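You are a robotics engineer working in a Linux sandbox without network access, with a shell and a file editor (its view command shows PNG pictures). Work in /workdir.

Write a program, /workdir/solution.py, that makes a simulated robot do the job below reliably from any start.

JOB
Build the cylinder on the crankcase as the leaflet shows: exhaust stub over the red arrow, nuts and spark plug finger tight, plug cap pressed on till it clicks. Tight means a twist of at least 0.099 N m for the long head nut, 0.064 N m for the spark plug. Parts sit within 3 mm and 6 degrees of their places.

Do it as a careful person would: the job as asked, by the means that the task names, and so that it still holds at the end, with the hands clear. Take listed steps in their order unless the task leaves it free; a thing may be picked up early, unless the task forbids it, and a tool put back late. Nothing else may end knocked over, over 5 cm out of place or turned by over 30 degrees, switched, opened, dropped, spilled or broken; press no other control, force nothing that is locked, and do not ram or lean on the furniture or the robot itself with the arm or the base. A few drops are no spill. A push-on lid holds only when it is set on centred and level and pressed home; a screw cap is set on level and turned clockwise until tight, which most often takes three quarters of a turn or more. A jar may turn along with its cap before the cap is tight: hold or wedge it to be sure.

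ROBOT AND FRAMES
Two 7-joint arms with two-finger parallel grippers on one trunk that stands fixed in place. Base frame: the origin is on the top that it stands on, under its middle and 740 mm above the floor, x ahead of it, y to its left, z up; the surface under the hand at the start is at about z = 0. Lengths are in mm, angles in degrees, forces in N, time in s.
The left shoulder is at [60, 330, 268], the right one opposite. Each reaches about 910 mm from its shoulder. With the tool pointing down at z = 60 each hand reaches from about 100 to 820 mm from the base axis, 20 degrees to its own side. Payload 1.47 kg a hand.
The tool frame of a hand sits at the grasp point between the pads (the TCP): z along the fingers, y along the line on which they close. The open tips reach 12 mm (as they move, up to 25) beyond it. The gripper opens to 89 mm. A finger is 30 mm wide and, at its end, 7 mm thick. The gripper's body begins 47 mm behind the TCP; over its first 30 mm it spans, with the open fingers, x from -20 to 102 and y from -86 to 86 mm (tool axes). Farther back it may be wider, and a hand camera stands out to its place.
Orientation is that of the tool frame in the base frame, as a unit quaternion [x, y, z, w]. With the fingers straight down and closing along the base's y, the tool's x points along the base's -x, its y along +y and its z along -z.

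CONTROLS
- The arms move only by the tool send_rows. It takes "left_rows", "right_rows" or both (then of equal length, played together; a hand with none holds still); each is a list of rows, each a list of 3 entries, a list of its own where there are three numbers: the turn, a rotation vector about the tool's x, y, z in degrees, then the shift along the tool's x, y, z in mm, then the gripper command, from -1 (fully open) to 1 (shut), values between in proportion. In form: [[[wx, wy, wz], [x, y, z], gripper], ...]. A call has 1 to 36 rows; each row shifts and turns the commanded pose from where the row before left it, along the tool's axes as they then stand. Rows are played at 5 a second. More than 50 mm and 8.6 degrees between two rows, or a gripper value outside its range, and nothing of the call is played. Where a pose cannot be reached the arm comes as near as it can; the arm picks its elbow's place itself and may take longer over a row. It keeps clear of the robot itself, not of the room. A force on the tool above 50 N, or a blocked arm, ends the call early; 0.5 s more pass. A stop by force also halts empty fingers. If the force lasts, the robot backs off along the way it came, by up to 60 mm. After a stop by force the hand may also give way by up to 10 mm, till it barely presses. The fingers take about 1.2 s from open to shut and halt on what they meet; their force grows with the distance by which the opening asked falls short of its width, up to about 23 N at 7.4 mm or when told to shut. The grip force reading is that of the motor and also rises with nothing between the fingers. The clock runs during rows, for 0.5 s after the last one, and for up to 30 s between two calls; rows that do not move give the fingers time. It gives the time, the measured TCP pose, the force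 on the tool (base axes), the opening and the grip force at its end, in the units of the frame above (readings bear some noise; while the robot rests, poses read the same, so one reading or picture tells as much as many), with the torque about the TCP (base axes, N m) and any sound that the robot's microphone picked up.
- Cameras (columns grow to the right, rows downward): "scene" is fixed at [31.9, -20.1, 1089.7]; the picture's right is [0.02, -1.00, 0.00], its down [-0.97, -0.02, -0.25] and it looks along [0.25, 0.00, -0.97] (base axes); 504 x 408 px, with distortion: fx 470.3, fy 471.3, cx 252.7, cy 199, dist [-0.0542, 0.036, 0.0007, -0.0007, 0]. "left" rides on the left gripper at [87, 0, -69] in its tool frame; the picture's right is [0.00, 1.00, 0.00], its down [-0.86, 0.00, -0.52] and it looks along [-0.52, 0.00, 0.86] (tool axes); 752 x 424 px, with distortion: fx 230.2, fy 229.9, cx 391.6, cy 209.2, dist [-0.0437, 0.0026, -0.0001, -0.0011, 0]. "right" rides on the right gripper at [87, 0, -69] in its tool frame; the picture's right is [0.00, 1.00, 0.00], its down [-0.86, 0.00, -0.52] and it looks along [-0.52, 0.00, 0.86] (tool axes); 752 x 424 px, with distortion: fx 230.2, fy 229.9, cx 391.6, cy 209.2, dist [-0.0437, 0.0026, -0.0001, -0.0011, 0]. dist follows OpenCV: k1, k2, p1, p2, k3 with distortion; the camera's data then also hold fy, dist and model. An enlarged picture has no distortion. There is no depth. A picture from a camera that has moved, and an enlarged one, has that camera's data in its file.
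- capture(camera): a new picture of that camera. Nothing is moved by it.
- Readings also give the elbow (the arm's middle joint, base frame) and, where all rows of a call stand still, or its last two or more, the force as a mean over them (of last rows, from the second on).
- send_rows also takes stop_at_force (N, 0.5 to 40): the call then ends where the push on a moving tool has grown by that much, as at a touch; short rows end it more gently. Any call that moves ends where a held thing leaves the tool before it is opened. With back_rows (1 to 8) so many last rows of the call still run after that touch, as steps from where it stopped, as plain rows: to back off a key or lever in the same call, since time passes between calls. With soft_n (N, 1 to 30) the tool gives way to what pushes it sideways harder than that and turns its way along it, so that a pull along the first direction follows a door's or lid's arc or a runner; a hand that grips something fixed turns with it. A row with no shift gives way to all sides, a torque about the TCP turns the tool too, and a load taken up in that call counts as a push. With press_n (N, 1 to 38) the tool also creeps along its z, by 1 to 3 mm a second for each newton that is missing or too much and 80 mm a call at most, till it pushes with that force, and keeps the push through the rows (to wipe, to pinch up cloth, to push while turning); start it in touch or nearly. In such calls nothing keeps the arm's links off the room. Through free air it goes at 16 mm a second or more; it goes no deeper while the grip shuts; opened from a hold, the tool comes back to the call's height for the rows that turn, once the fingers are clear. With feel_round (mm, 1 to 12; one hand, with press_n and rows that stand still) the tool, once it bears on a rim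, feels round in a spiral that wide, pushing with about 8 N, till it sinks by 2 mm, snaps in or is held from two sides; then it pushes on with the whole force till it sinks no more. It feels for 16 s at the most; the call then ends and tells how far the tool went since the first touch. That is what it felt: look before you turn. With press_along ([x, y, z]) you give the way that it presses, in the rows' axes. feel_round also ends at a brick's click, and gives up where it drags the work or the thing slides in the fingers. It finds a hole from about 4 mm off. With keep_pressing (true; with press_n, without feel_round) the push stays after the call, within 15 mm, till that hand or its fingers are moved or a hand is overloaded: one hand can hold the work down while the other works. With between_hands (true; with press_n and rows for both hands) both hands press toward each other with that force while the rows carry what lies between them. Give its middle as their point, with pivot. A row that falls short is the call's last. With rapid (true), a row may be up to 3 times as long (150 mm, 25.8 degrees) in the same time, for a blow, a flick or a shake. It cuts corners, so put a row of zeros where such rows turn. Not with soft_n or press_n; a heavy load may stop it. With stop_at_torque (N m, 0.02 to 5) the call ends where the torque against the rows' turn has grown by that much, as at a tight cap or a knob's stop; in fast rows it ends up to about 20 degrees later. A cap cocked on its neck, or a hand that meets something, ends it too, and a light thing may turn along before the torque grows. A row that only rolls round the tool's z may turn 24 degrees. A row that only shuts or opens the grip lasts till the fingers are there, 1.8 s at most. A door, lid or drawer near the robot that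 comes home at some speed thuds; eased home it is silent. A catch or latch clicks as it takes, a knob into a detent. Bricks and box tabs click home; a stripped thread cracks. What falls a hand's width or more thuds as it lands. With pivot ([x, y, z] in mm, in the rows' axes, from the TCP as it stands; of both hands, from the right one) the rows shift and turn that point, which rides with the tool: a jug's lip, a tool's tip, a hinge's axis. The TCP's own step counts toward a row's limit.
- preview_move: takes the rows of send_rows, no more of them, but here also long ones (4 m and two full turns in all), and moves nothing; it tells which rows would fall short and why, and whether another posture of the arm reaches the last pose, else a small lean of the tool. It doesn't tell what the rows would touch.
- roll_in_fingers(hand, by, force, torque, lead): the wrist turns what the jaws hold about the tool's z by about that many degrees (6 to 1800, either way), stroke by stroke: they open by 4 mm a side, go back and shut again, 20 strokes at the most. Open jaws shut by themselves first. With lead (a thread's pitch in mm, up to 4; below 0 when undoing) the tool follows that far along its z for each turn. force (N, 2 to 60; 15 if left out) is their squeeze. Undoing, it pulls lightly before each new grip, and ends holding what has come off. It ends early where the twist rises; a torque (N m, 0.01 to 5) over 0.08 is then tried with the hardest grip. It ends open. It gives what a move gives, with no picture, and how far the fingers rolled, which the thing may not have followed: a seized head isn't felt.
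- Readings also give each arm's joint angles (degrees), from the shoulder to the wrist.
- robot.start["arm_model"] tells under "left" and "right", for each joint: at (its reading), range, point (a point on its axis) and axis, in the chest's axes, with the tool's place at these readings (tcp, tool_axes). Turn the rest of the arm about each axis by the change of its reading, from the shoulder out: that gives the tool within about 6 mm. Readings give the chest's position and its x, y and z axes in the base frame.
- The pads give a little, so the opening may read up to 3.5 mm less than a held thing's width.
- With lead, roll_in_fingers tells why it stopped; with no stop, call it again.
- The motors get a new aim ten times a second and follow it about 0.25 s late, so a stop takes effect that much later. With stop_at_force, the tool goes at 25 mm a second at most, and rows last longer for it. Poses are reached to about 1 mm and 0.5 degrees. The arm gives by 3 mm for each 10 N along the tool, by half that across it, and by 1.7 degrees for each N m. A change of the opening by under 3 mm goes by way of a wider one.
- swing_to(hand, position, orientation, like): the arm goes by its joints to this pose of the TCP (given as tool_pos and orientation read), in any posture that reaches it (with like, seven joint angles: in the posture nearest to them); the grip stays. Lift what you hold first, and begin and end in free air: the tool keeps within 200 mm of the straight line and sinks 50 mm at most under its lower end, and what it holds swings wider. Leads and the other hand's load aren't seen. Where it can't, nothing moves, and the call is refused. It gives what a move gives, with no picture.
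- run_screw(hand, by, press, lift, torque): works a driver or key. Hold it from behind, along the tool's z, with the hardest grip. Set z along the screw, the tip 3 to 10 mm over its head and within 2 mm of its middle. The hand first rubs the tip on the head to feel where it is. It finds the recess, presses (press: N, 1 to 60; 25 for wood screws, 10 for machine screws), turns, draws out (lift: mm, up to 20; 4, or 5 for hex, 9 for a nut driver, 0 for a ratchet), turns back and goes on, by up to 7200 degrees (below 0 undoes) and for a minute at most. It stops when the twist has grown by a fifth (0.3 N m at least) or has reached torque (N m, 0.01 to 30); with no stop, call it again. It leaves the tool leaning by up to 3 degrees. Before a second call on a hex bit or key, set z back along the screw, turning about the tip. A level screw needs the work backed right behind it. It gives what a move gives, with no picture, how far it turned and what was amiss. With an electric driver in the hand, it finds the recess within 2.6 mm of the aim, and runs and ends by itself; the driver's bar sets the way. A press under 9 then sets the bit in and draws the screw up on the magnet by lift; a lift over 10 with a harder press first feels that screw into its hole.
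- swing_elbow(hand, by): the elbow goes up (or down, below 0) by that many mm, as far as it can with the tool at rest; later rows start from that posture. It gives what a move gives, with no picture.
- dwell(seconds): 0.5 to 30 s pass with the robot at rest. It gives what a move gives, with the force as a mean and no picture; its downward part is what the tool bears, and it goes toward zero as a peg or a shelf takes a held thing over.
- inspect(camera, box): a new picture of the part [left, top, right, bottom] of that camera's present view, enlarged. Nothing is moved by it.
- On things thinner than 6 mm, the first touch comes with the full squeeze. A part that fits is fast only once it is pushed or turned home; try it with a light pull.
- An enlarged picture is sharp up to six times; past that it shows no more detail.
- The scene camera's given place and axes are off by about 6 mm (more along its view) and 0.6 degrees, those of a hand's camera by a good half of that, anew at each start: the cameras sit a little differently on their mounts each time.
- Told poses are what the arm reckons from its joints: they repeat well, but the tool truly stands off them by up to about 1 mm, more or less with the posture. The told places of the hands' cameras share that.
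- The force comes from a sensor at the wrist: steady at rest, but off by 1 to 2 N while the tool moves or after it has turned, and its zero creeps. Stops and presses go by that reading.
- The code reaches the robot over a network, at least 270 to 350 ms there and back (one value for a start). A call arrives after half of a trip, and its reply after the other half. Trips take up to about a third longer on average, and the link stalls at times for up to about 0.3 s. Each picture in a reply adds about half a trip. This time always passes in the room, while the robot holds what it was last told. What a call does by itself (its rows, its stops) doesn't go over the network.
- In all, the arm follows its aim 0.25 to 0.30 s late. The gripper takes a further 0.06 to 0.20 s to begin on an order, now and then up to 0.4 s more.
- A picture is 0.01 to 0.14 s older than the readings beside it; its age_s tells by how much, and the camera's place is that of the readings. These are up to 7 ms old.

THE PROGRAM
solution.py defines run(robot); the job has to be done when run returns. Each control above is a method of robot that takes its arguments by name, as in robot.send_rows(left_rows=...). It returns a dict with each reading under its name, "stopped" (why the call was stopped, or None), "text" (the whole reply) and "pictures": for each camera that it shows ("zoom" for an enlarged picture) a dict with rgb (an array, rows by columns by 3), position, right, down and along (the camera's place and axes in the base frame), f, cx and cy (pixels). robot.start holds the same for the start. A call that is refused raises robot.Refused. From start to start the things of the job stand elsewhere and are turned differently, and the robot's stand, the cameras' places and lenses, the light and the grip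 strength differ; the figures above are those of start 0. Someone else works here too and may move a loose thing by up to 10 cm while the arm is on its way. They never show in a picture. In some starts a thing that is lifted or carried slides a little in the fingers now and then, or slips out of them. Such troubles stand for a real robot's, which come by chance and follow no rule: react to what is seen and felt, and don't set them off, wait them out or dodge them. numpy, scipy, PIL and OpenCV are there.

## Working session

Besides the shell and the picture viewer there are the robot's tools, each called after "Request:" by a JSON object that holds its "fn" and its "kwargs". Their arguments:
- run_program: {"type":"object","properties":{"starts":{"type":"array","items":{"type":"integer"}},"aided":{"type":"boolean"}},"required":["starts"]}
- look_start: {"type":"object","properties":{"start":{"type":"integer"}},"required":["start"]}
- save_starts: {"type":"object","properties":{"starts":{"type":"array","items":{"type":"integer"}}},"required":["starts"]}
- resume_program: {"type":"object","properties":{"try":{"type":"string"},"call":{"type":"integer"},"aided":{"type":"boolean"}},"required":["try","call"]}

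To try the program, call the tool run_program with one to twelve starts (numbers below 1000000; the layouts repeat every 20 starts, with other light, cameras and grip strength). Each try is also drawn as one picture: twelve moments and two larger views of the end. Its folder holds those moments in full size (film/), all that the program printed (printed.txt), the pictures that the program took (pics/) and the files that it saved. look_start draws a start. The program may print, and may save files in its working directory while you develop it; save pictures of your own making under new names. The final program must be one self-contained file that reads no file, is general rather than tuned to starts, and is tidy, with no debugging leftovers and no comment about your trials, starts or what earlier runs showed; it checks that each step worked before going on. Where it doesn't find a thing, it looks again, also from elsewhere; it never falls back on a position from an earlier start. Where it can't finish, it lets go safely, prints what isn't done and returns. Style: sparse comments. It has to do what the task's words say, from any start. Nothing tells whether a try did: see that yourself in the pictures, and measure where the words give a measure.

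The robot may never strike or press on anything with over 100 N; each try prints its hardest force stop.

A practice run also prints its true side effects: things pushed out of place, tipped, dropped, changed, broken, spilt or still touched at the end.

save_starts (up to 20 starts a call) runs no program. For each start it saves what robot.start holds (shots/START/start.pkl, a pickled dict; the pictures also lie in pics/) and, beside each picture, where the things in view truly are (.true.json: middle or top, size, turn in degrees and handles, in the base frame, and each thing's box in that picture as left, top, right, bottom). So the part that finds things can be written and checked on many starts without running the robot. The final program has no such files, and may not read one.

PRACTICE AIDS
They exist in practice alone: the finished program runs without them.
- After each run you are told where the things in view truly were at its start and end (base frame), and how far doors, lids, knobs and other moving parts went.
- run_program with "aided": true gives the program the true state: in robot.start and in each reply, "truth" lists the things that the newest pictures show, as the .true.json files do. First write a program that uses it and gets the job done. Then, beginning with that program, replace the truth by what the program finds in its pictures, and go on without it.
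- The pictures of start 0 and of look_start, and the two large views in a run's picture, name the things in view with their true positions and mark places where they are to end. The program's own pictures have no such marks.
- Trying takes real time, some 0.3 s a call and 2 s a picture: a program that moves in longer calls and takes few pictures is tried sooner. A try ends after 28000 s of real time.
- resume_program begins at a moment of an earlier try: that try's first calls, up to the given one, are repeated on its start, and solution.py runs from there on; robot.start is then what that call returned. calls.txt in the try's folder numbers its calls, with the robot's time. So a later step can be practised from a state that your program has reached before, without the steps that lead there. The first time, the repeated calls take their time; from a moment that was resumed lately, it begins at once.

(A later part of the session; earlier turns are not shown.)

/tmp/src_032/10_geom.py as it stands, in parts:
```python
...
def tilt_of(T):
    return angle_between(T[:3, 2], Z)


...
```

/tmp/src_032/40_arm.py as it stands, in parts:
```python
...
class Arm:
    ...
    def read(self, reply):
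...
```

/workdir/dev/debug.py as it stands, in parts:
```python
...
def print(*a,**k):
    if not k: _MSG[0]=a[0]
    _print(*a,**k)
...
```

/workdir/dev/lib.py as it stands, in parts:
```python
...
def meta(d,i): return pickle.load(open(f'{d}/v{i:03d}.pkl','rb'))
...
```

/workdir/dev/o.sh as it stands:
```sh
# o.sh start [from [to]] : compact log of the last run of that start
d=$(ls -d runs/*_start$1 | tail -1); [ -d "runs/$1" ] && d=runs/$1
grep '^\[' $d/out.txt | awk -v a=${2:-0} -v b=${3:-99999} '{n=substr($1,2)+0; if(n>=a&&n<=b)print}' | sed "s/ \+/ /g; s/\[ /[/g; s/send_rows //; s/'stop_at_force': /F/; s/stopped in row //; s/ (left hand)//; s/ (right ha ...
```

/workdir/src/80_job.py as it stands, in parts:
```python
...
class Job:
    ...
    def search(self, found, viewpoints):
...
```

View /workdir/view/a.png

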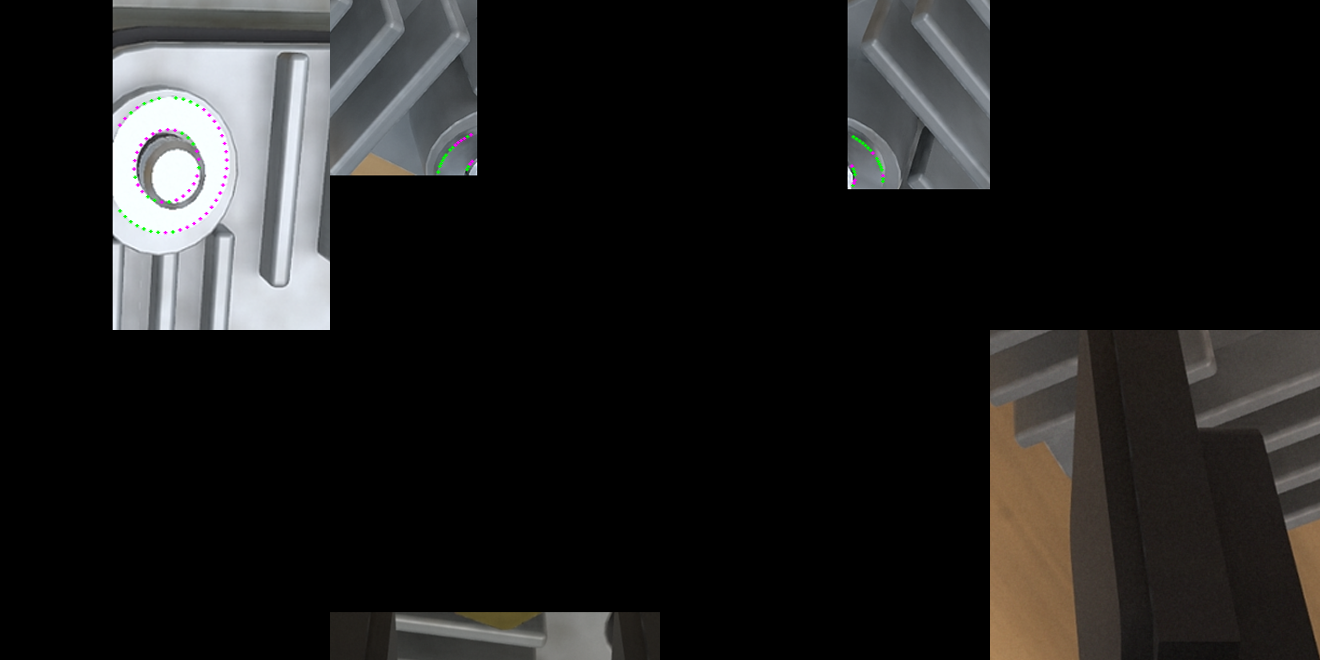

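```bash
cd /workdir; cat > dev/thr.py <<'EOF'
import re,glob,sys,numpy as np
for d in sorted(sum((glob.glob(f'runs/{r}_start*') for r in sys.argv[1:]),[])):
    out=[]; st=None
    for l in open(d+'/out.txt'):
        m=re.search(r' plan (\w+) fit .*-> \[(.*?)\]',l)
        if m: side=m[1][0]; goal=np.array(m[2].split(),float)
        if ' == ' in l: kind=l.split('== ')[1][:4]
        if ' lowered' in l and kind in('nut ','spar'): st=dict(s=0,t=0)
        if st is None: continue
        if 'settle' in l: st['s']+=1
        if "'stop_at_torque': 0.09" in l: st['t']+=1
        if 'roll_in_fingers' in l:
            p,f=[np.array(x.split(','),float) for x in re.findall(r'\[([-\d., ]+)\]',l)[-2:]]
            out.append(f"{side}{np.hypot(*(p-goal)[:2]):.1f}"+'s'*st['s']+'T'*st['t']); st=None
    print(d[5:],*out)
EOF
python3 dev/thr.py 027 032
```

```text
027_start220 l1.2 l0.1 r1.5ssssss
027_start221 r9.2 l0.4 l0.7 r0.5s r0.4
027_start223 r0.4 r1.1 r0.2 r0.3 r0.9
027_start227 l0.5 l0.1 r0.8ss r0.4 r2.0
027_start228 r11.5 r0.4 r0.6 r0.9sssssssss r0.6s
027_start229 l0.1 r0.7
027_start231 r8.6 r0.3 r1.0 r0.2 l0.9
027_start233 l0.4s l0.9 l2.1ssssssssss r0.8 r0.4
027_start235 l0.7 l0.6 l0.2 r1.1ssssss r1.3
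027_start236 l0.6T l0.9T l9.0 r0.6ssssss r0.6
027_start237 l0.4 l0.0 r0.3 l0.6 l0.6
027_start239 r0.4T r1.2T r8.6T r0.1T r0.4T
032_start280 l0.4ssssssssssss r11.8 l0.9 r0.9 l1.0
032_start282 l0.4 r1.6T l0.4 r0.8T r0.8T
032_start284 l0.8 l0.7 l1.7ssss r0.6sssss r0.2
032_start285 l0.2 l0.6 l0.4 r0.8s l0.6
032_start286 l0.4 r2.4ssssT r1.3sssT r0.1T r1.4sssssssss
032_start288 l9.2 l0.1 l0.4 r1.1 r1.0T
032_start289 l0.6T r0.8ssssss r0.4 r0.5 l0.7T
032_start290 l0.3 l0.5 l0.7 r0.8 r0.9ss
032_start292 l0.4 l1.1 l0.4 l0.6 r0.5sssssss
032_start294 l0.6 l0.1 l0.1 r0.4ss l0.3
032_start295 l1.1 l0.2 l0.5 r1.0 r0.4
032_start298 l0.5 l0.4 r0.1ss l0.1ss l0.4
```

```bash
cd /workdir; W=150 sh dev/o.sh 280 225 262 | sed 's/press_along: [^}]*feel/feel/' | grep -v " rec "; W=150 sh dev/o.sh 032_start286 430 470 | sed 's/press_along: [^}]*feel/feel/' | grep -E "lowered|settle|roll_in|hold"
```

```text
[225 545s] check v58 True 0.62 [-0.2 0.6 0. ] T[0.5 1. 0.2] y14 t0
[225 545s] == nut real 1037
[226 545s] check v59 True 0.86 [0.1 1. 0. ] T[0.4 1. 0.2] y15 t0
[226 545s] plan left fit 5.75 [412.6 -18.2 40.9] y31 open 27 -> [220.6 18. 196.5] y15
[228 551s] plan left fit 4.97 [412.6 -17.5 40.9] y32 open 27 -> [220.6 18. 196.5] y15
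[232 562s] grasped 12.9 [0.4 0. 0.2] [24.1 14.4 21.4 120.2 -7.2 46.9 81.7]
[234 565s] hold v61 [85. 87.] [0.5 -0.2 -0. ] [-0. 0. -1.6] 12.9 T[0.7 0.5 0.5] y-165 t0
[236 570s] > {F4} [8: touch] [220.3 18.5 204.6] [-0.9 3.0 -0.6] 12.9
[237 588s] > {press_n: 3 feel_round: 3} [the left tool went since the firs
[237 588s] lowered [-29.2 30.3 173.1] y15 t1.8 [33.8 -26.4 26.7 144.1 13.9 58.8 64.3]
[240 599s] > dwell {} [settle] [-260.0 -447.4 540.6] [0.1 -0.1 -2.4] 33.5
[242 604s] > dwell {} [settle] [-260.0 -447.4 540.6] [0.4 -0.1 -2.4] 33.5
[244 611s] > dwell {} [settle] [-260.0 -447.4 540.6] [0.3 0.0 -2.1] 33.5
[246 616s] > dwell {} [settle] [-260.0 -447.4 540.6] [0.3 -0.3 -2.2] 33.5
[248 623s] > dwell {} [settle] [-260.0 -447.4 540.6] [0.1 -0.1 -2.2] 33.5
[250 628s] > dwell {} [settle] [-260.0 -447.4 540.6] [0.2 -0.1 -2.1] 33.5
[252 635s] > dwell {} [settle] [-260.0 -447.5 540.6] [0.3 -0.2 -1.9] 33.5
[254 640s] > dwell {} [settle] [-260.0 -447.5 540.6] [0.2 0.0 -2.2] 33.5
[256 647s] > dwell {} [settle] [-260.0 -447.5 540.6] [0.1 -0.2 -2.2] 33.5
[258 652s] > dwell {} [settle] [-260.0 -447.4 540.6] [0.3 -0.3 -2.1] 33.5
[260 659s] > dwell {} [settle] [-260.0 -447.4 540.5] [0.3 -0.3 -2.1] 33.5
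[262 664s] > dwell {} [settle] [-260.0 -447.5 540.6] [0.4 -0.1 -2.1] 33.5
[432 1428s] > roll_in_fingers {} [fingers rolled: 982.0 strokes: 8 stopped: the twist at the wrist rose to the torque asked for] [269.9 10.8 197.5] [-
[433 1440s] > roll_in_fingers {} [fingers rolled: 1.0 strokes: 2 stopped: the twist at the wrist rose to the torque asked for] [270.3 10.9 197.3] [-1.
[443 1464s] hold v110 [32. 34. 59. 51. 46.] [2.8 -0.2 -0.5] [0. 0.1 1.8] 12.0 T[0.9 -0.8 -0.5] y45 t0
[446 1488s] lowered [1.9 1.2 148.2] y46 t0.3 [25.5 -5.1 30.9 125.8 3.2 58.5 21.9]
[449 1498s] > dwell {} [settle] [301.9 40.5 202.3] [-1.2 -3.4 6.4] 12.0
[452 1509s] > dwell {} [settle] [302.2 40.6 202.0] [0.4 1.3 -0.1] 12.0
[454 1517s] > dwell {} [settle] [300.2 42.6 200.9] [-4.3 5.5 -3.5] 12.0
[456 1524s] > dwell {} [settle] [302.1 40.6 201.5] [0.1 -0.1 0.1] 12.0
[458 1530s] > dwell {} [settle] [300.4 41.9 200.5] [-3.8 5.6 -3.5] 12.0
[460 1537s] > dwell {} [settle] [302.3 40.7 201.3] [0.8 0.6 0.3] 12.0
[462 1544s] > dwell {} [settle] [300.5 42.2 200.3] [-3.2 5.4 -3.6] 12.0
[464 1551s] > dwell {} [settle] [301.9 40.6 200.6] [-0.5 0.9 0.1] 12.0
[466 1557s] > dwell {} [settle] [300.3 41.7 199.6] [-2.3 4.8 -3.6] 12.0
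[467 1590s] > roll_in_fingers {} [fingers rolled: 232.0 strokes: 4 stopped: the twist at the wrist rose to the torque asked for] [300.3 39.8 198.4] [-
[468 1602s] > roll_in_fingers {} [fingers rolled: 1.0 strokes: 2 stopped: the twist at the wrist rose to the torque asked for] [300.3 39.9 198.2] [-0.ls: cannot access 'runs/*_start032_start286': No such file or directory
```

```bash
cd /workdir; cat > /tmp/t.py <<'EOF'
exec(open('/workdir/dev/lib.py').read())
import re
R=[]
for d in sorted(glob.glob('runs/027_start*')+glob.glob('runs/032_start*')):
    st=None
    for l in open(d+'/out.txt'):
        if ' == ' in l: kind=l.split('== ')[1][:6]
        m=re.search(r' hold v(\d+)',l)
        if m: hv=int(m[1])
        m=re.search(r' lowered \[(.*?)\] y\S+ t(\S+)',l)
        if m: st=[kind.split()[0],float(m[2]),round(180-tilt_of(meta(d,hv)['tool']),1),'fr' if 'feel_round' in prev else 'touch' if 'touch' in prev else '-',0]
        if st and 'settle' in l: st[4]+=1
        m=re.search(r' check v(\d+)',l)
        if m and st: R.append(st+[round(180-tilt_of(meta(d,int(m[1]))['tool']),1)]); st=None
        prev=l
print('kind lowered_tilt tilt_before how settles tilt_after')
for r in sorted(R,key=lambda r:(r[0] in('nut','spark'),-r[1])):
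    if r[1]>=.6 or r[4]>2: print(*r,end=' | ')
EOF
python3 /tmp/t.py
```

```text
kind lowered_tilt tilt_before how settles tilt_after
dowel 3.7 0.1 fr 0 3.7 | dowel 2.8 0.3 fr 0 3.1 | dowel 2.1 0.2 fr 0 2.1 | head 1.6 0.1 fr 0 2.1 | dowel 1.3 0.2 fr 0 1.3 | dowel 1.2 0.4 fr 0 1.4 | dowel 1.1 0.2 fr 0 1.1 | dowel 1.0 0.3 fr 0 0.5 | washer 0.9 0.2 fr 0 0.9 | dowel 0.9 0.2 fr 0 0.9 | plug 0.9 0.1 fr 0 0.7 | head 0.9 0.2 fr 0 0.9 | washer 0.9 0.2 fr 0 0.9 | dowel 0.9 0.2 fr 0 1.0 | washer 0.8 0.2 fr 0 0.6 | dowel 0.8 0.5 fr 0 0.7 | dowel 0.8 0.2 fr 0 0.7 | head 0.8 0.1 fr 0 0.7 | dowel 0.8 0.2 fr 0 0.8 | head 0.8 0.2 fr 0 0.8 | head 0.8 0.2 fr 0 0.8 | dowel 0.7 0.1 fr 0 1.0 | dowel 0.7 0.1 fr 0 0.8 | dowel 0.7 0.1 fr 0 0.6 | plug 0.7 0.2 touch 0 0.2 | washer 0.7 0.3 fr 0 0.7 | head 0.6 0.1 fr 0 3.5 | head 0.6 0.3 fr 0 0.9 | base 0.6 19.7 touch 0 18.6 | dowel 0.6 0.1 fr 0 0.6 | washer 0.6 0.2 fr 0 0.7 | dowel 0.6 0.2 fr 0 0.4 | washer 0.6 0.1 fr 0 0.5 | nut 3.0 0.4 fr 0 0.4 | spark 2.3 0.1 fr 0 0.0 | nut 2.1 0.2 fr 1 0.2 | nut 2.1 0.2 fr 0 0.1 | nut 1.8 0.3 fr 12 0.1 | nut 1.6 0.3 fr 0 0.1 | spark 1.4 0.0 fr 1 0.4 | nut 1.4 0.1 fr 0 0.2 | nut 1.3 0.1 fr 6 0.8 | nut 1.3 0.1 fr 0 0.5 | spark 1.2 0.4 fr 0 0.2 | nut 1.2 0.3 fr 2 0.7 | spark 1.1 0.1 fr 0 0.6 | nut 1.0 0.1 fr 9 0.4 | nut 1.0 0.2 fr 0 0.3 | nut 0.8 0.2 fr 6 0.5 | nut 0.8 0.4 fr 0 0.4 | spark 0.8 0.2 fr 2 0.5 | spark 0.7 0.1 fr 0 0.5 | nut 0.7 0.1 fr 0 0.4 | nut 0.7 0.3 fr 0 0.1 | nut 0.6 0.3 fr 0 0.1 | nut 0.6 0.2 fr 0 0.1 | nut 0.6 0.4 fr 0 0.4 | nut 0.6 0.1 fr 0 0.1 | nut 0.6 0.1 fr 6 0.2 | spark 0.6 0.1 fr 0 0.3 | nut 0.6 0.1 fr 0 0.4 | nut 0.5 0.1 fr 5 0.2 | nut 0.4 0.3 fr 4 0.2 | spark 0.4 0.3 fr 7 0.2 | nut 0.3 0.1 fr 3 1.1 | spark 0.3 0.2 fr 9 0.8 | nut 0.2 0.3 fr 6 0.7 | nut 0.1 0.3 fr 10 0.3 | nut 0.0 0.2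 fr 4 0.6 | 
```

```bash
cd /workdir && cat src/80_job.py
```

```text
# The job.

PITCH, STROKE, SCRAPE = 1.25, 300, 1.8


class Job:
    def __init__(self, robot):
        self.robot = robot
        self.arms = [Arm(robot, 'left'), Arm(robot, 'right')]
        self.active, self.scene = self.arms[0], None

    def use(self, arm):
        """One arm works while the other waits, turned to the rear."""
        if arm is not self.active:
            self.rise()
            for mover, T in ((self.active, self.active.beside), (self.active, self.active.behind),
                             (arm, arm.beside), (arm, arm.lookout)):
                mover.swing(T)
            self.active = arm
            self.anchor()

    def anchor(self):
        """The scene takes its place from what the working arm has seen, and its turn from both."""
        cases = [arm.case for arm in self.arms if arm.case is not None]
        if len(cases) == 2:
            self.scene.anchor(placed(between(*cases, 0.5), self.active.case[:3, 3]))

    def rise(self):
        arm = self.active
        if arm.place[2] < 330 or arm.twisted:
            self.travel(arm, hand_down([370, arm.outward * 210, 340], 0))

    def travel(self, arm, goal):
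        """An upright hand goes by rows, a leaning one by swings, since rows would twist the arm."""
        self.use(arm)
        if min(tilt_of(arm.aim), tilt_of(goal)) > 158 and not arm.twisted:
            with suppress(OutOfReach):
                return arm.move(*route(self.scene, arm, goal))
        for joints in route(self.scene, arm, goal, by_joints=True):
            with suppress(self.robot.Refused):
                arm.swing(arm.forward(joints)[0], joints)
        return arm.move(*([goal] if near(arm.aim, goal, 5, 3) else route(self.scene, arm, goal)))

    # Looking.

    def survey(self):
        left, right = self.arms
        right.swing(right.beside)
        right.swing(right.behind)
        left.swing(left.lookout)
        views = []
        for arm in left, right:
            self.use(arm)
            arm.send([arm.row()])
            wide = arm.picture()
            arm.balance = wide.balance = white_balance(wide.rgb)
            self.gauge_camera(arm, self.scene.case if self.scene else self.find_crankcase(arm, wide))
            self.scene = self.scene or Scene(arm.case)
            self.anchor()
            arm.move(*arm.arc(arm.aim, arm.lookout))
            views.append(arm.picture())
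            self.scene.leaflet = LEAFLET.at(find_leaflet(views, self.scene.case)).plain()
            self.scene.scan(views[-1], arm.look)
        self.search(lambda: not any(self.scene.missing(kind) > 0 for kind in STEPS), self.viewpoints()[2:])

    def find_crankcase(self, arm, wide):
        for place in [370, 0, 400], [300, -150, 400], None:
            for point in wide.spots('green', 170, PLATE_TOP, Shape())[:3]:
                guesses = [pose([*point[:2], 0], Z * yaw) for yaw in range(-90, 90, 6)]
                score, T = locate(wide, CRANKCASE, guesses, 64, 4, FLAT, 2)
                T = refine(wide, CRANKCASE, T, FREE)
                if match(wide, CRANKCASE, T) > LIKELY:
                    return pose([*T[:2, 3], 0], Z * heading(T[:3, 0]))
            if place:
                arm.move(hand_down(place, 0))
                wide = arm.picture()
        raise Trouble('the crankcase was not found')

    def gauge_camera(self, arm, case):
        """Looks at the crankcase from three sides, which tells its place and how the camera sits."""
        for turns in (-105, 0, 105), (130, 25, -80), (-130, -25, 80):
            views = []
            for turn in turns:
                T = hand_down(apply(case, 240 * Z), heading(case[:3, 3] - arm.shoulder) + arm.outward * turn)
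                arm.move(*arm.arc(arm.aim, T), T, T)
                views.append(arm.look(apply(case, 105 * Z), 95))
            mount, case, miss = calibrate(views, case)
            if miss < 1.2:
                arm.mount, arm.case = mount, case
                return
        raise Trouble('the views of the crankcase do not agree')

    def relocate(self, arm):
        """The board lies loose, so the crankcase may have been nudged."""
        self.travel(arm, hand_down(apply(arm.case, 280 * Z), heading(arm.case[:3, 3] - arm.shoulder)))
        view, shape = arm.look(apply(arm.case, 105 * Z), 105), PLATE + self.scene.built
        score, T = locate(view, shape, [arm.case @ spin(Z, yaw) for yaw in (0, 3, -3)], 16, 2)
        if score > max(0.3, match(view, shape, arm.case) + 0.1):
            nudge = T @ inv(arm.case)
            for either in self.arms:
                either.case = nudge @ either.case
            self.anchor()

    def viewpoints(self):
        stands = (390, 210, 0), (260, 90, 0), (270, 130, -130), (330, 400, 0), (470, 60, 60)
        arms = sorted(self.arms, key=lambda arm: arm is not self.active)
        views = [[(arm, hand_down([x, arm.outward * y, 400 if k == 0 else 350], arm.outward * facing))
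                  for k, (x, y, facing) in enumerate(stands)] for arm in arms]
        return [views[0][0], views[1][0], *views[0][1:], *views[1][1:]]

    def search(self, found, viewpoints):
        for arm, T in viewpoints:
            if found():
                return
            self.use(arm)
            arm.set_opening(OPEN)
            self.travel(arm, T)
            self.scene.scan(arm.picture(), arm.look)

    def choose(self, kind):
        scene = self.scene
        self.search(lambda: scene.missing(kind) <= 0, self.viewpoints())
        if not scene.loose(kind):
            scene.parts = []
            self.search(lambda: not any(scene.missing(other) > 0 for other in STEPS), self.viewpoints())
        if not scene.loose(kind):
            raise Stuck(f'a {kind.name} was not found')
        part = min(scene.loose(kind), key=lambda p: (p.tries, kind.lies(p.pose), norm(p.centre - self.active.place)))
        part.tries += 1
        return part

    def sight(self, arm, part):
        view = arm.look(part.centre, part.kind.radius + 16)
        view.cover += self.scene.engine
        score, T = self.scene.recognise(view, part.kind, part.centre, part.pose)
        if score < part.kind.likely - 0.05:
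            return None
        part.pose = T
        return view, T

    def examine(self, arm, part):
        """Looks at the part from close by, and from a second place where one view leaves doubt."""
        kind, scene = part.kind, self.scene
        first = last = self.sight(arm, part)
        T = part.pose
        if first and kind is barrel and stub_shows(*first) < 0.5:
            self.travel(arm, hand_down([*part.centre[:2], 300], heading(arm.aim[:3, 0])) @ pose(-40 * X))
            last = self.sight(arm, part)
            part.pose = min((T @ spin(Z, yaw) for yaw in SQUARE), key=lambda U: apart(U, part.pose)[1])
        elif not first or kind.lies(T) or (kind.lying and len(scene.levels(T[:3, 3], 15)) > 1):
            for aside in side_steps(scene, arm):
                with suppress(OutOfReach):
                    self.travel(arm, aside)
                    last = self.sight(arm, part)
                    if last:
                        part.pose = scene.triangulated(kind, *zip(first, last)) if first else part.pose
                        break
        if not last:
            scene.parts.remove(part)
            raise Trouble(f'the {kind.name} is not where it was seen')

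    def look_over(self, part):
        """Examines the part from as close above as there is room, each time from another side."""
        x, y = part.centre[:2].clip([280, -420], [520, 420])
        arm = self.active if self.active.outward * y > -200 else self.arms[int(y < 0)]
        self.use(arm)
        arm.set_opening(OPEN)
        facing = heading([x, y, 0] - arm.shoulder) + 70 * (part.tries % 3 - 1)
        things, hand = self.scene.things(), np.vstack(hand_points(OPEN, 10))
        stands = [hand_down([x, y, height], facing) for height in (150, 200, 260, 330)]
        self.travel(arm, max(stands, key=lambda T: things.clearance(apply(T, hand), 25)))
        self.examine(arm, part)

    def gauge_hold(self, arm):
        """Sees how the part sits in the fingers."""
        kind = arm.load.kind
        arm.check_hold()
        view = arm.look(apply(arm.tool @ arm.held, kind.middle), kind.radius + 8)
        T, axes = arm.tool @ arm.held, pointed(arm.tool, -Z)[:3, :3]
        loose = FREE if kind.large else kind.slack((9, 9, 9, 0.001, 9, 9))
        firm = refine(view, kind.shape, T, loose if kind.large else kind.slack(FLAT), 1.5, axes)
        score = match(view, kind.shape, firm)
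        fits = [refine(view, kind.shape, firm, loose, 1.5, axes)]
        if score < SURE:
            centre = apply(T, kind.middle)
            swept = [sweep(view, kind.shape, kind.centred(spin(axes[:, 1], tip) @ T, centre), 12, 1.5, axes.T[::2])
                     for tip in range(-32, 33, 8)]
            swept.sort(key=lambda found: -found[0])
            fits += [refine(view, kind.shape, U, loose, 2, axes) for _, U in swept[:3]]
        slid, U = best_of((match(view, kind.shape, U), U) for U in fits)
        if max(score, slid) > 0.4:
            arm.held = inv(arm.tool) @ (U if slid > score + 0.1 else firm)

    def seen_at(self, arm, kind, seat, play=0):
        """Whether the part shows on its seat, or no more than play above it."""
        goal = arm.case @ seat
        view = arm.look(apply(goal, kind.middle), kind.radius + 12)
        view.cover += self.scene.engine
        slack = kind.slack(FREE if kind.large else (1, 1, 0.001, 0.001, 0.001, 30))
        yaws = range(0, 60, 15) if kind.period == 60 else [0]
        guesses = [goal @ pose(Z * lift, Z * yaw) for yaw in yaws for lift in range(0, play + 1, 2)]
        score, T = locate(view, kind.shape, guesses, 1, 1, slack, 2)
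        marks = kind.skin if kind.large else kind.middle[None]
        miss = np.linalg.norm(apply(T, marks) - apply(goal, marks), axis=1).max()
        return score > kind.likely - 0.15 and miss < play + (2.5 if kind.large else 2)

    def check(self, arm, kind, seat, play=0):
        """Looks at the seat from three sides."""
        place = self.over(kind, seat)
        for turn in -100, 20, 130:
            self.travel(arm, hand_down(place, heading(place - arm.shoulder) + turn))
            if self.seen_at(arm, kind, seat, play):
                return True
        return False

    def over(self, kind, seat):
        top = max(self.scene.top, seat[2, 3] + kind.height)
        return apply(self.scene.case, [*seat[:2, 3], top + 45])

    # Taking and putting down.

    def approach(self, part, seat):
        """Ends over the part, with a grasp planned from a close look."""
        examined, changeover = 0, 14
        for _ in range(10):
            try:
                plan = plan_grasp(self.scene, self.arms, self.active, part, seat, changeover)
            except HemmedIn:
                if examined or seat is None:
                    raise
                self.look_over(part)
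                examined = 1
                continue
            arm, hover = plan.arm, plan.way[0]
            if arm is not self.active:
                self.use(arm)
                examined, changeover = 0, 2 * changeover
                continue
            settled = examined > 1 or (examined and near(hover, arm.aim, 100, 50))
            arm.set_opening(plan.grip.opening)
            if not (settled and near(hover, arm.aim, 6, 4)):
                self.scene.failed.append((arm, plan.way[-1], 80))
                self.travel(arm, hover)
                self.scene.failed.pop()
            if settled:
                return plan
            self.examine(arm, part)
            examined += 1
        raise Trouble(f'no grasp was found for the {part.kind.name}')

    def grasp(self, part, plan):
        kind, arm, grip, (hover, above, T) = part.kind, plan.arm, plan.grip, plan.way
        arm.way_out = above, hover
        self.scene.parts.remove(part)
        went = arm.feel(above, force=4) and arm.feel(shifted(T, arm.lag), force=4)
        if not went and apart(arm.tool, T)[0] > (5.5 if kind.lying else 2.5):
            self.scene.failed += [(either, T, 80) for either in self.arms]
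            raise Trouble(f'the fingers met something on their way to the {kind.name}')
        if grip.use == 'scoop':
            # The tips reach farther as they shut, and have to scrape the surface when they get to the part.
            arm.feel(*(shifted(arm.aim, -Z * depth) for depth in range(8)), force=3)
            growth = -T[2, 2] * (tip_reach(grip.width) - tip_reach(grip.opening))
            arm.send(arm.rows(2 * [shifted(arm.aim, Z * (growth - SCRAPE))]))
        elif went and apart(arm.tool, T)[0] > 1:
            arm.feel(shifted(T, arm.lag), force=4)
        arm.open_to(kind.scoop.asked if grip.use == 'scoop' else 0)
        arm.held = inv(arm.tool) @ part.pose
        arm.held[1] = inv(grip.hand)[1]
        arm.held[:3, :3] = inv(grip.hand)[:3, :3]
        if not (kind.pinch.width if grip.use == 'shift' else grip.width) - 2.6 < arm.gap < grip.width + 2.6:
            self.scene.failed.append((arm, T, 25))
            raise Trouble(f'the fingers missed the {kind.name}')
        arm.load, arm.width = part, arm.gap
        arm.release = min(OPEN, round(arm.gap) + 9 * np.sign(grip.opening - grip.width))
        arm.withdraw()
        arm.check_hold()

    def put_down(self, arm, goal):
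        part, T = arm.load, goal @ inv(arm.held)
        hover = way_in(T, arm.release)[0]
        rise = ABOVE_ALL - apply(goal, part.kind.skin)[:, 2].min()
        self.travel(arm, shifted(T, Z * max(rise, hover[2, 3] - T[2, 3])))
        arm.way_out = arm.aim,
        for force in 3, 10:
            if arm.place[2] > T[2, 3] + 6:
                arm.feel(shifted(T, -1.5 * Z), force=force)
        arm.check_hold()
        level = self.scene.levels(goal[:3, 3], 0.7 * part.kind.girth * part.kind.thin).max()
        part.pose = shifted(goal, Z * (level + rise - ABOVE_ALL))
        if part.kind.reversible and tilt_of(goal) > 150:
            part.pose = part.pose @ pose(2 * part.kind.middle, 180 * X)
        self.scene.parts.append(part)
        arm.load, arm.way_out = None, way_in(arm.aim, arm.release)[1::-1]
        arm.open_to(arm.release)
        arm.withdraw()

    def make_room(self, part):
        """Moves the part's nearest neighbour out of the way."""
        gaps = {other: norm(other.centre - part.centre) - other.kind.girth - other.kind.height
                for other in self.scene.parts if other is not part and not other.kind.thin}
        for other in sorted((other for other in gaps if gaps[other] < 60), key=gaps.get):
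            try:
                plan = self.approach(other, None)
            except HemmedIn:
                continue
            self.grasp(other, plan)
            self.put_down(plan.arm, plan.goal)
            return True
        return False

    def take(self, kind, seat):
        """Ends with a part in a hand, held so that it can go on its seat."""
        part = self.choose(kind)
        for _ in range(6):
            try:
                plan = self.approach(part, seat)
            except HemmedIn:
                if any(other.tries < part.tries for other in self.scene.loose(kind)):
                    raise
                if self.make_room(part):
                    continue
                self.scene.margin = max(-1.5, self.scene.margin - 0.8)
                raise
            self.grasp(part, plan)
            if plan.grip.use == 'fit':
                return plan.arm, plan.goal
            self.put_down(plan.arm, plan.goal)
        raise Trouble(f'the {kind.name} would not stand')

    def recover(self):
        """Draws the hand back, and puts down what it holds."""
        arm = self.active
        if arm.load and not arm.holding():
            arm.load = None
        if not arm.load and OPEN * (1 - arm.grip) / 2 < max(arm.gap - 1.5, 1):
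            arm.open_to(arm.gap + 7)
        if arm.way_out:
            arm.feel(*arm.way_out, force=15)
            arm.way_out = ()
        if arm.load:
            part = arm.load
            use = 'shift' if part.kind.lies(part.pose) else 'stand'
            grip = Grip(inv(arm.held), round(arm.width), arm.release, 0, use)
            _, goal = spot_for(self.scene, self.scene.things(), arm, part, grip, self.scene.free_spots(part))
            self.put_down(arm, part.pose if goal is None else goal)

    # Fitting.

    def lower(self, arm, goal):
        """Guides the held part down over its studs, or into its hole, and feels round where it catches."""
        kind = arm.load.kind
        mouth, through, end, force = kind.fitting

        def at(height, offset=0):
            return shifted(placed(goal, [*goal[:2, 3], height]), offset) @ inv(arm.held)

        def foot():
            return (arm.tool @ arm.held)[2, 3]

        top = self.scene.top + 20
        self.travel(arm, at(top))
        for reach in 3, 4, 6:
            self.gauge_hold(arm)
            arm.way_out = at(top),
            arm.feel(at(top - 6), at(mouth + 5), force=force)
            offset = arm.lag
            for _ in range(3):
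                heights = [z for z in mouth + np.arange(2.4, -3, -0.8) if end < z < foot() + 0.5] + [end]
                went = arm.feel(*(at(z, offset) for z in heights), force=force)
                arm.check_hold()
                caught = foot()
                if kind is base_gasket and foot() > through:
                    offset = arm.lag
                    continue
                if kind in THREADS or not (went or foot() < through):
                    arm.push(4, 3, feel_round=reach)
                    arm.check_hold()
                if foot() < through:
                    return arm.feel(at(foot(), arm.lag), force=force) if kind is base_gasket else None
                if foot() > caught - 2:
                    break
                offset = (arm.aim - at(foot()))[:3, 3]
            arm.withdraw()
        raise Trouble(f'the {kind.name} would not go on')

    def square_gasket(self):
        """Shuts the fingers on the sides of the deck, so that a gasket lying on the dowels drops over them."""
        for turn in 0, 90, 0, 90:
            ways = [(arm, way_in(arm.case @ spin(Z, turn + side) @ pinching([-14, 0, DECK + 4], 0, lean, 80), OPEN))
                    for arm in sorted(self.arms, key=lambda other: other is not self.active)
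                    for side in (0, 180) for lean in (50, 58)]
            grip, things = Grip(None, 80, OPEN, 0, 'square'), self.scene.things(engine=False)
            costs = [risk(self.scene, things, arm, grip, way) + 20 * (arm is not self.active) for arm, way in ways]
            if min(costs) < np.inf:
                arm, (hover, above, T) = ways[np.argmin(costs)]
                self.use(arm)
                arm.set_opening(OPEN)
                self.travel(arm, hover)
                arm.way_out = above, hover
                if arm.feel(above, T, force=4):
                    arm.open_to(0)
                    arm.open_to(OPEN)
                arm.withdraw()
                if self.seen_at(arm, base_gasket, base_gasket.seats[0]):
                    return

    def spin_down(self, arm, kind, goal):
        """Runs the part most of the way down its thread, in long strokes."""
        axis, width = pose(goal[:3, 3]), kind.pinch.width
        first = 60 + (150 - arm.wound) % 60
        arm.move(*(axis @ pose(-Z * share, -Z * first * share) @ inv(axis) @ arm.aim
                   for share in np.linspace(0, 1, int(first / 8) + 2)[1:]))
        arm.load = None
        arm.set_opening(width + 8)
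        height = max(goal[2, 3] + THREADS[kind].hold + tip_reach(width), arm.aim[2, 3] - 2)
        centred = hand_down([*goal[:2, 3], height], heading(arm.aim[:3, 0]))
        rows, back = [arm.row()] + arm.rows([centred], 4), 60 * round((arm.wound + 150) / 60)
        arm.way_out = shifted(centred, 45 * Z),
        for _ in range(THREADS[kind].strokes):
            rows += [arm.row(-Z * back / 13)] * 13
            arm.set_opening(0)
            arm.send(rows + [arm.row()])
            if abs(arm.gap - width) > 2.6:
                raise Trouble(f'the {kind.name} left its thread')
            if not arm.send([arm.row(Z * STROKE / 13, Z * PITCH * STROKE / 360 / 13)] * 13, stop_at_torque=0.09):
                break
            arm.set_opening(width + 8)
            rows, back = [arm.row(), arm.row(shift=-Z * PITCH * STROKE / 360)], STROKE

    def tighten(self, arm, kind):
        """Turns the part until the wrist has felt the full twist twice in a row."""
        felt = 0
        for _ in range(6):
            reply = arm.read(self.robot.roll_in_fingers(hand=arm.side, by=1800, lead=PITCH,
                                                        torque=THREADS[kind].torque))
            arm.aim, arm.way_out = arm.tool, (shifted(arm.tool, 45 * Z),)
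            arm.set_opening(arm.gap)
            felt = felt + 1 if 'torque asked' in (reply['stopped'] or '') else 0
            if felt == 2:
                return
        raise Trouble(f'the {kind.name} did not come tight')

    def clicked(self):
        return any(arm.heard_click for arm in self.arms)

    def press_cap(self, arm):
        """Presses on the cap with the fingertips."""
        arm.open_to(0)
        arm.way_out = arm.aim,
        arm.feel(placed(arm.aim, apply(arm.case @ cap.seats[0], Z * (cap.height + tip_reach(0) - 3))), force=4)
        arm.push(12, 25)
        arm.withdraw()
        arm.open_to(40)

    def confirm(self, kind, seat):
        """Fits a part anew if it has left its seat."""
        if not (self.seen_at(self.active, kind, seat) or self.check(self.active, kind, seat)):
            self.scene.done.remove(kind)
            self.step(kind, seat)

    def fit(self, kind, seat):
        if kind is nut:
            self.confirm(washer, shifted(seat, -Z * washer.height))
        arm, goal = self.take(kind, seat)
        self.lower(arm, goal)
        if kind in THREADS:
            self.spin_down(arm, kind, goal)
            self.tighten(arm, kind)
            return
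        for way in 8, 13:
            if kind is cap and not self.clicked():
                arm.send(arm.rows([shifted(arm.aim, -Z * depth) for depth in (way, way, way, 2)], 1.5))
        arm.load = None
        arm.open_to(kind.pinch.openings[-1])

    def resume(self, kind, seat):
        """After a mishap, goes on with a part that has stayed on its guide; tells whether there is one."""
        self.recover()
        self.relocate(self.active)
        self.search(lambda: self.scene.missing(kind) <= 0, self.viewpoints())
        arm = self.active
        if self.scene.missing(kind) <= 0 or not self.check(arm, kind, seat, play=8):
            return False
        if kind in THREADS:
            arm.open_to(kind.pinch.width + 12)
            arm.way_out = arm.aim,
            hold = apply(arm.case @ seat, Z * (THREADS[kind].hold + tip_reach(kind.pinch.width)))
            if not arm.feel(placed(arm.aim, hold), force=5):
                raise Trouble(f'the fingers met something on their way to the {kind.name}')
            self.tighten(arm, kind)
        return True

    def finish(self, kind, seat):
        arm = self.active
        arm.way_out = placed(arm.aim, [*arm.aim[:2, 3], self.over(kind, seat)[2]]),
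        arm.withdraw()
        if kind is cap and not self.clicked():
            self.press_cap(arm)
            if not self.clicked():
                raise Trouble('the plug cap did not click')
        if kind is base_gasket and not self.seen_at(arm, kind, seat):
            self.square_gasket()
        if not (self.seen_at(self.active, kind, seat) or self.check(self.active, kind, seat)):
            raise Trouble(f'the {kind.name} is not on its seat')
        self.scene.add(kind, seat)

    def step(self, kind, seat):
        self.scene.margin = MARGIN
        for arm in self.arms:
            arm.heard_click = False
        for attempt in range(12):
            try:
                if not (attempt and self.resume(kind, seat)):
                    self.fit(kind, seat)
                self.finish(kind, seat)
                return
            except (Trouble, self.robot.Refused) as trouble:
                print(f'{trouble}; trying again')
        raise Stuck(f'the {kind.name} could not be fitted')

    def build(self):
        self.survey()
        for kind in STEPS:
            for seat in kind.seats:
                self.step(kind, seat)


def run(robot):
    job = Job(robot)
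    try:
        job.build()
        print('The cylinder is built.')
    except (Trouble, Stuck, robot.Refused) as trouble:
        done = job.scene.done if job.scene else []
        rest = [f'{len(kind.seats) - done.count(kind)} x {kind.name}' for kind in STEPS
                if done.count(kind) < len(kind.seats)]
        print(f'Stopped: {trouble}. Not done: {", ".join(rest)}.')
    try:
        if job.scene:
            job.recover()
            job.rise()
    except (Trouble, robot.Refused) as trouble:
        print(f'The hand could not be drawn back: {trouble}.')
```

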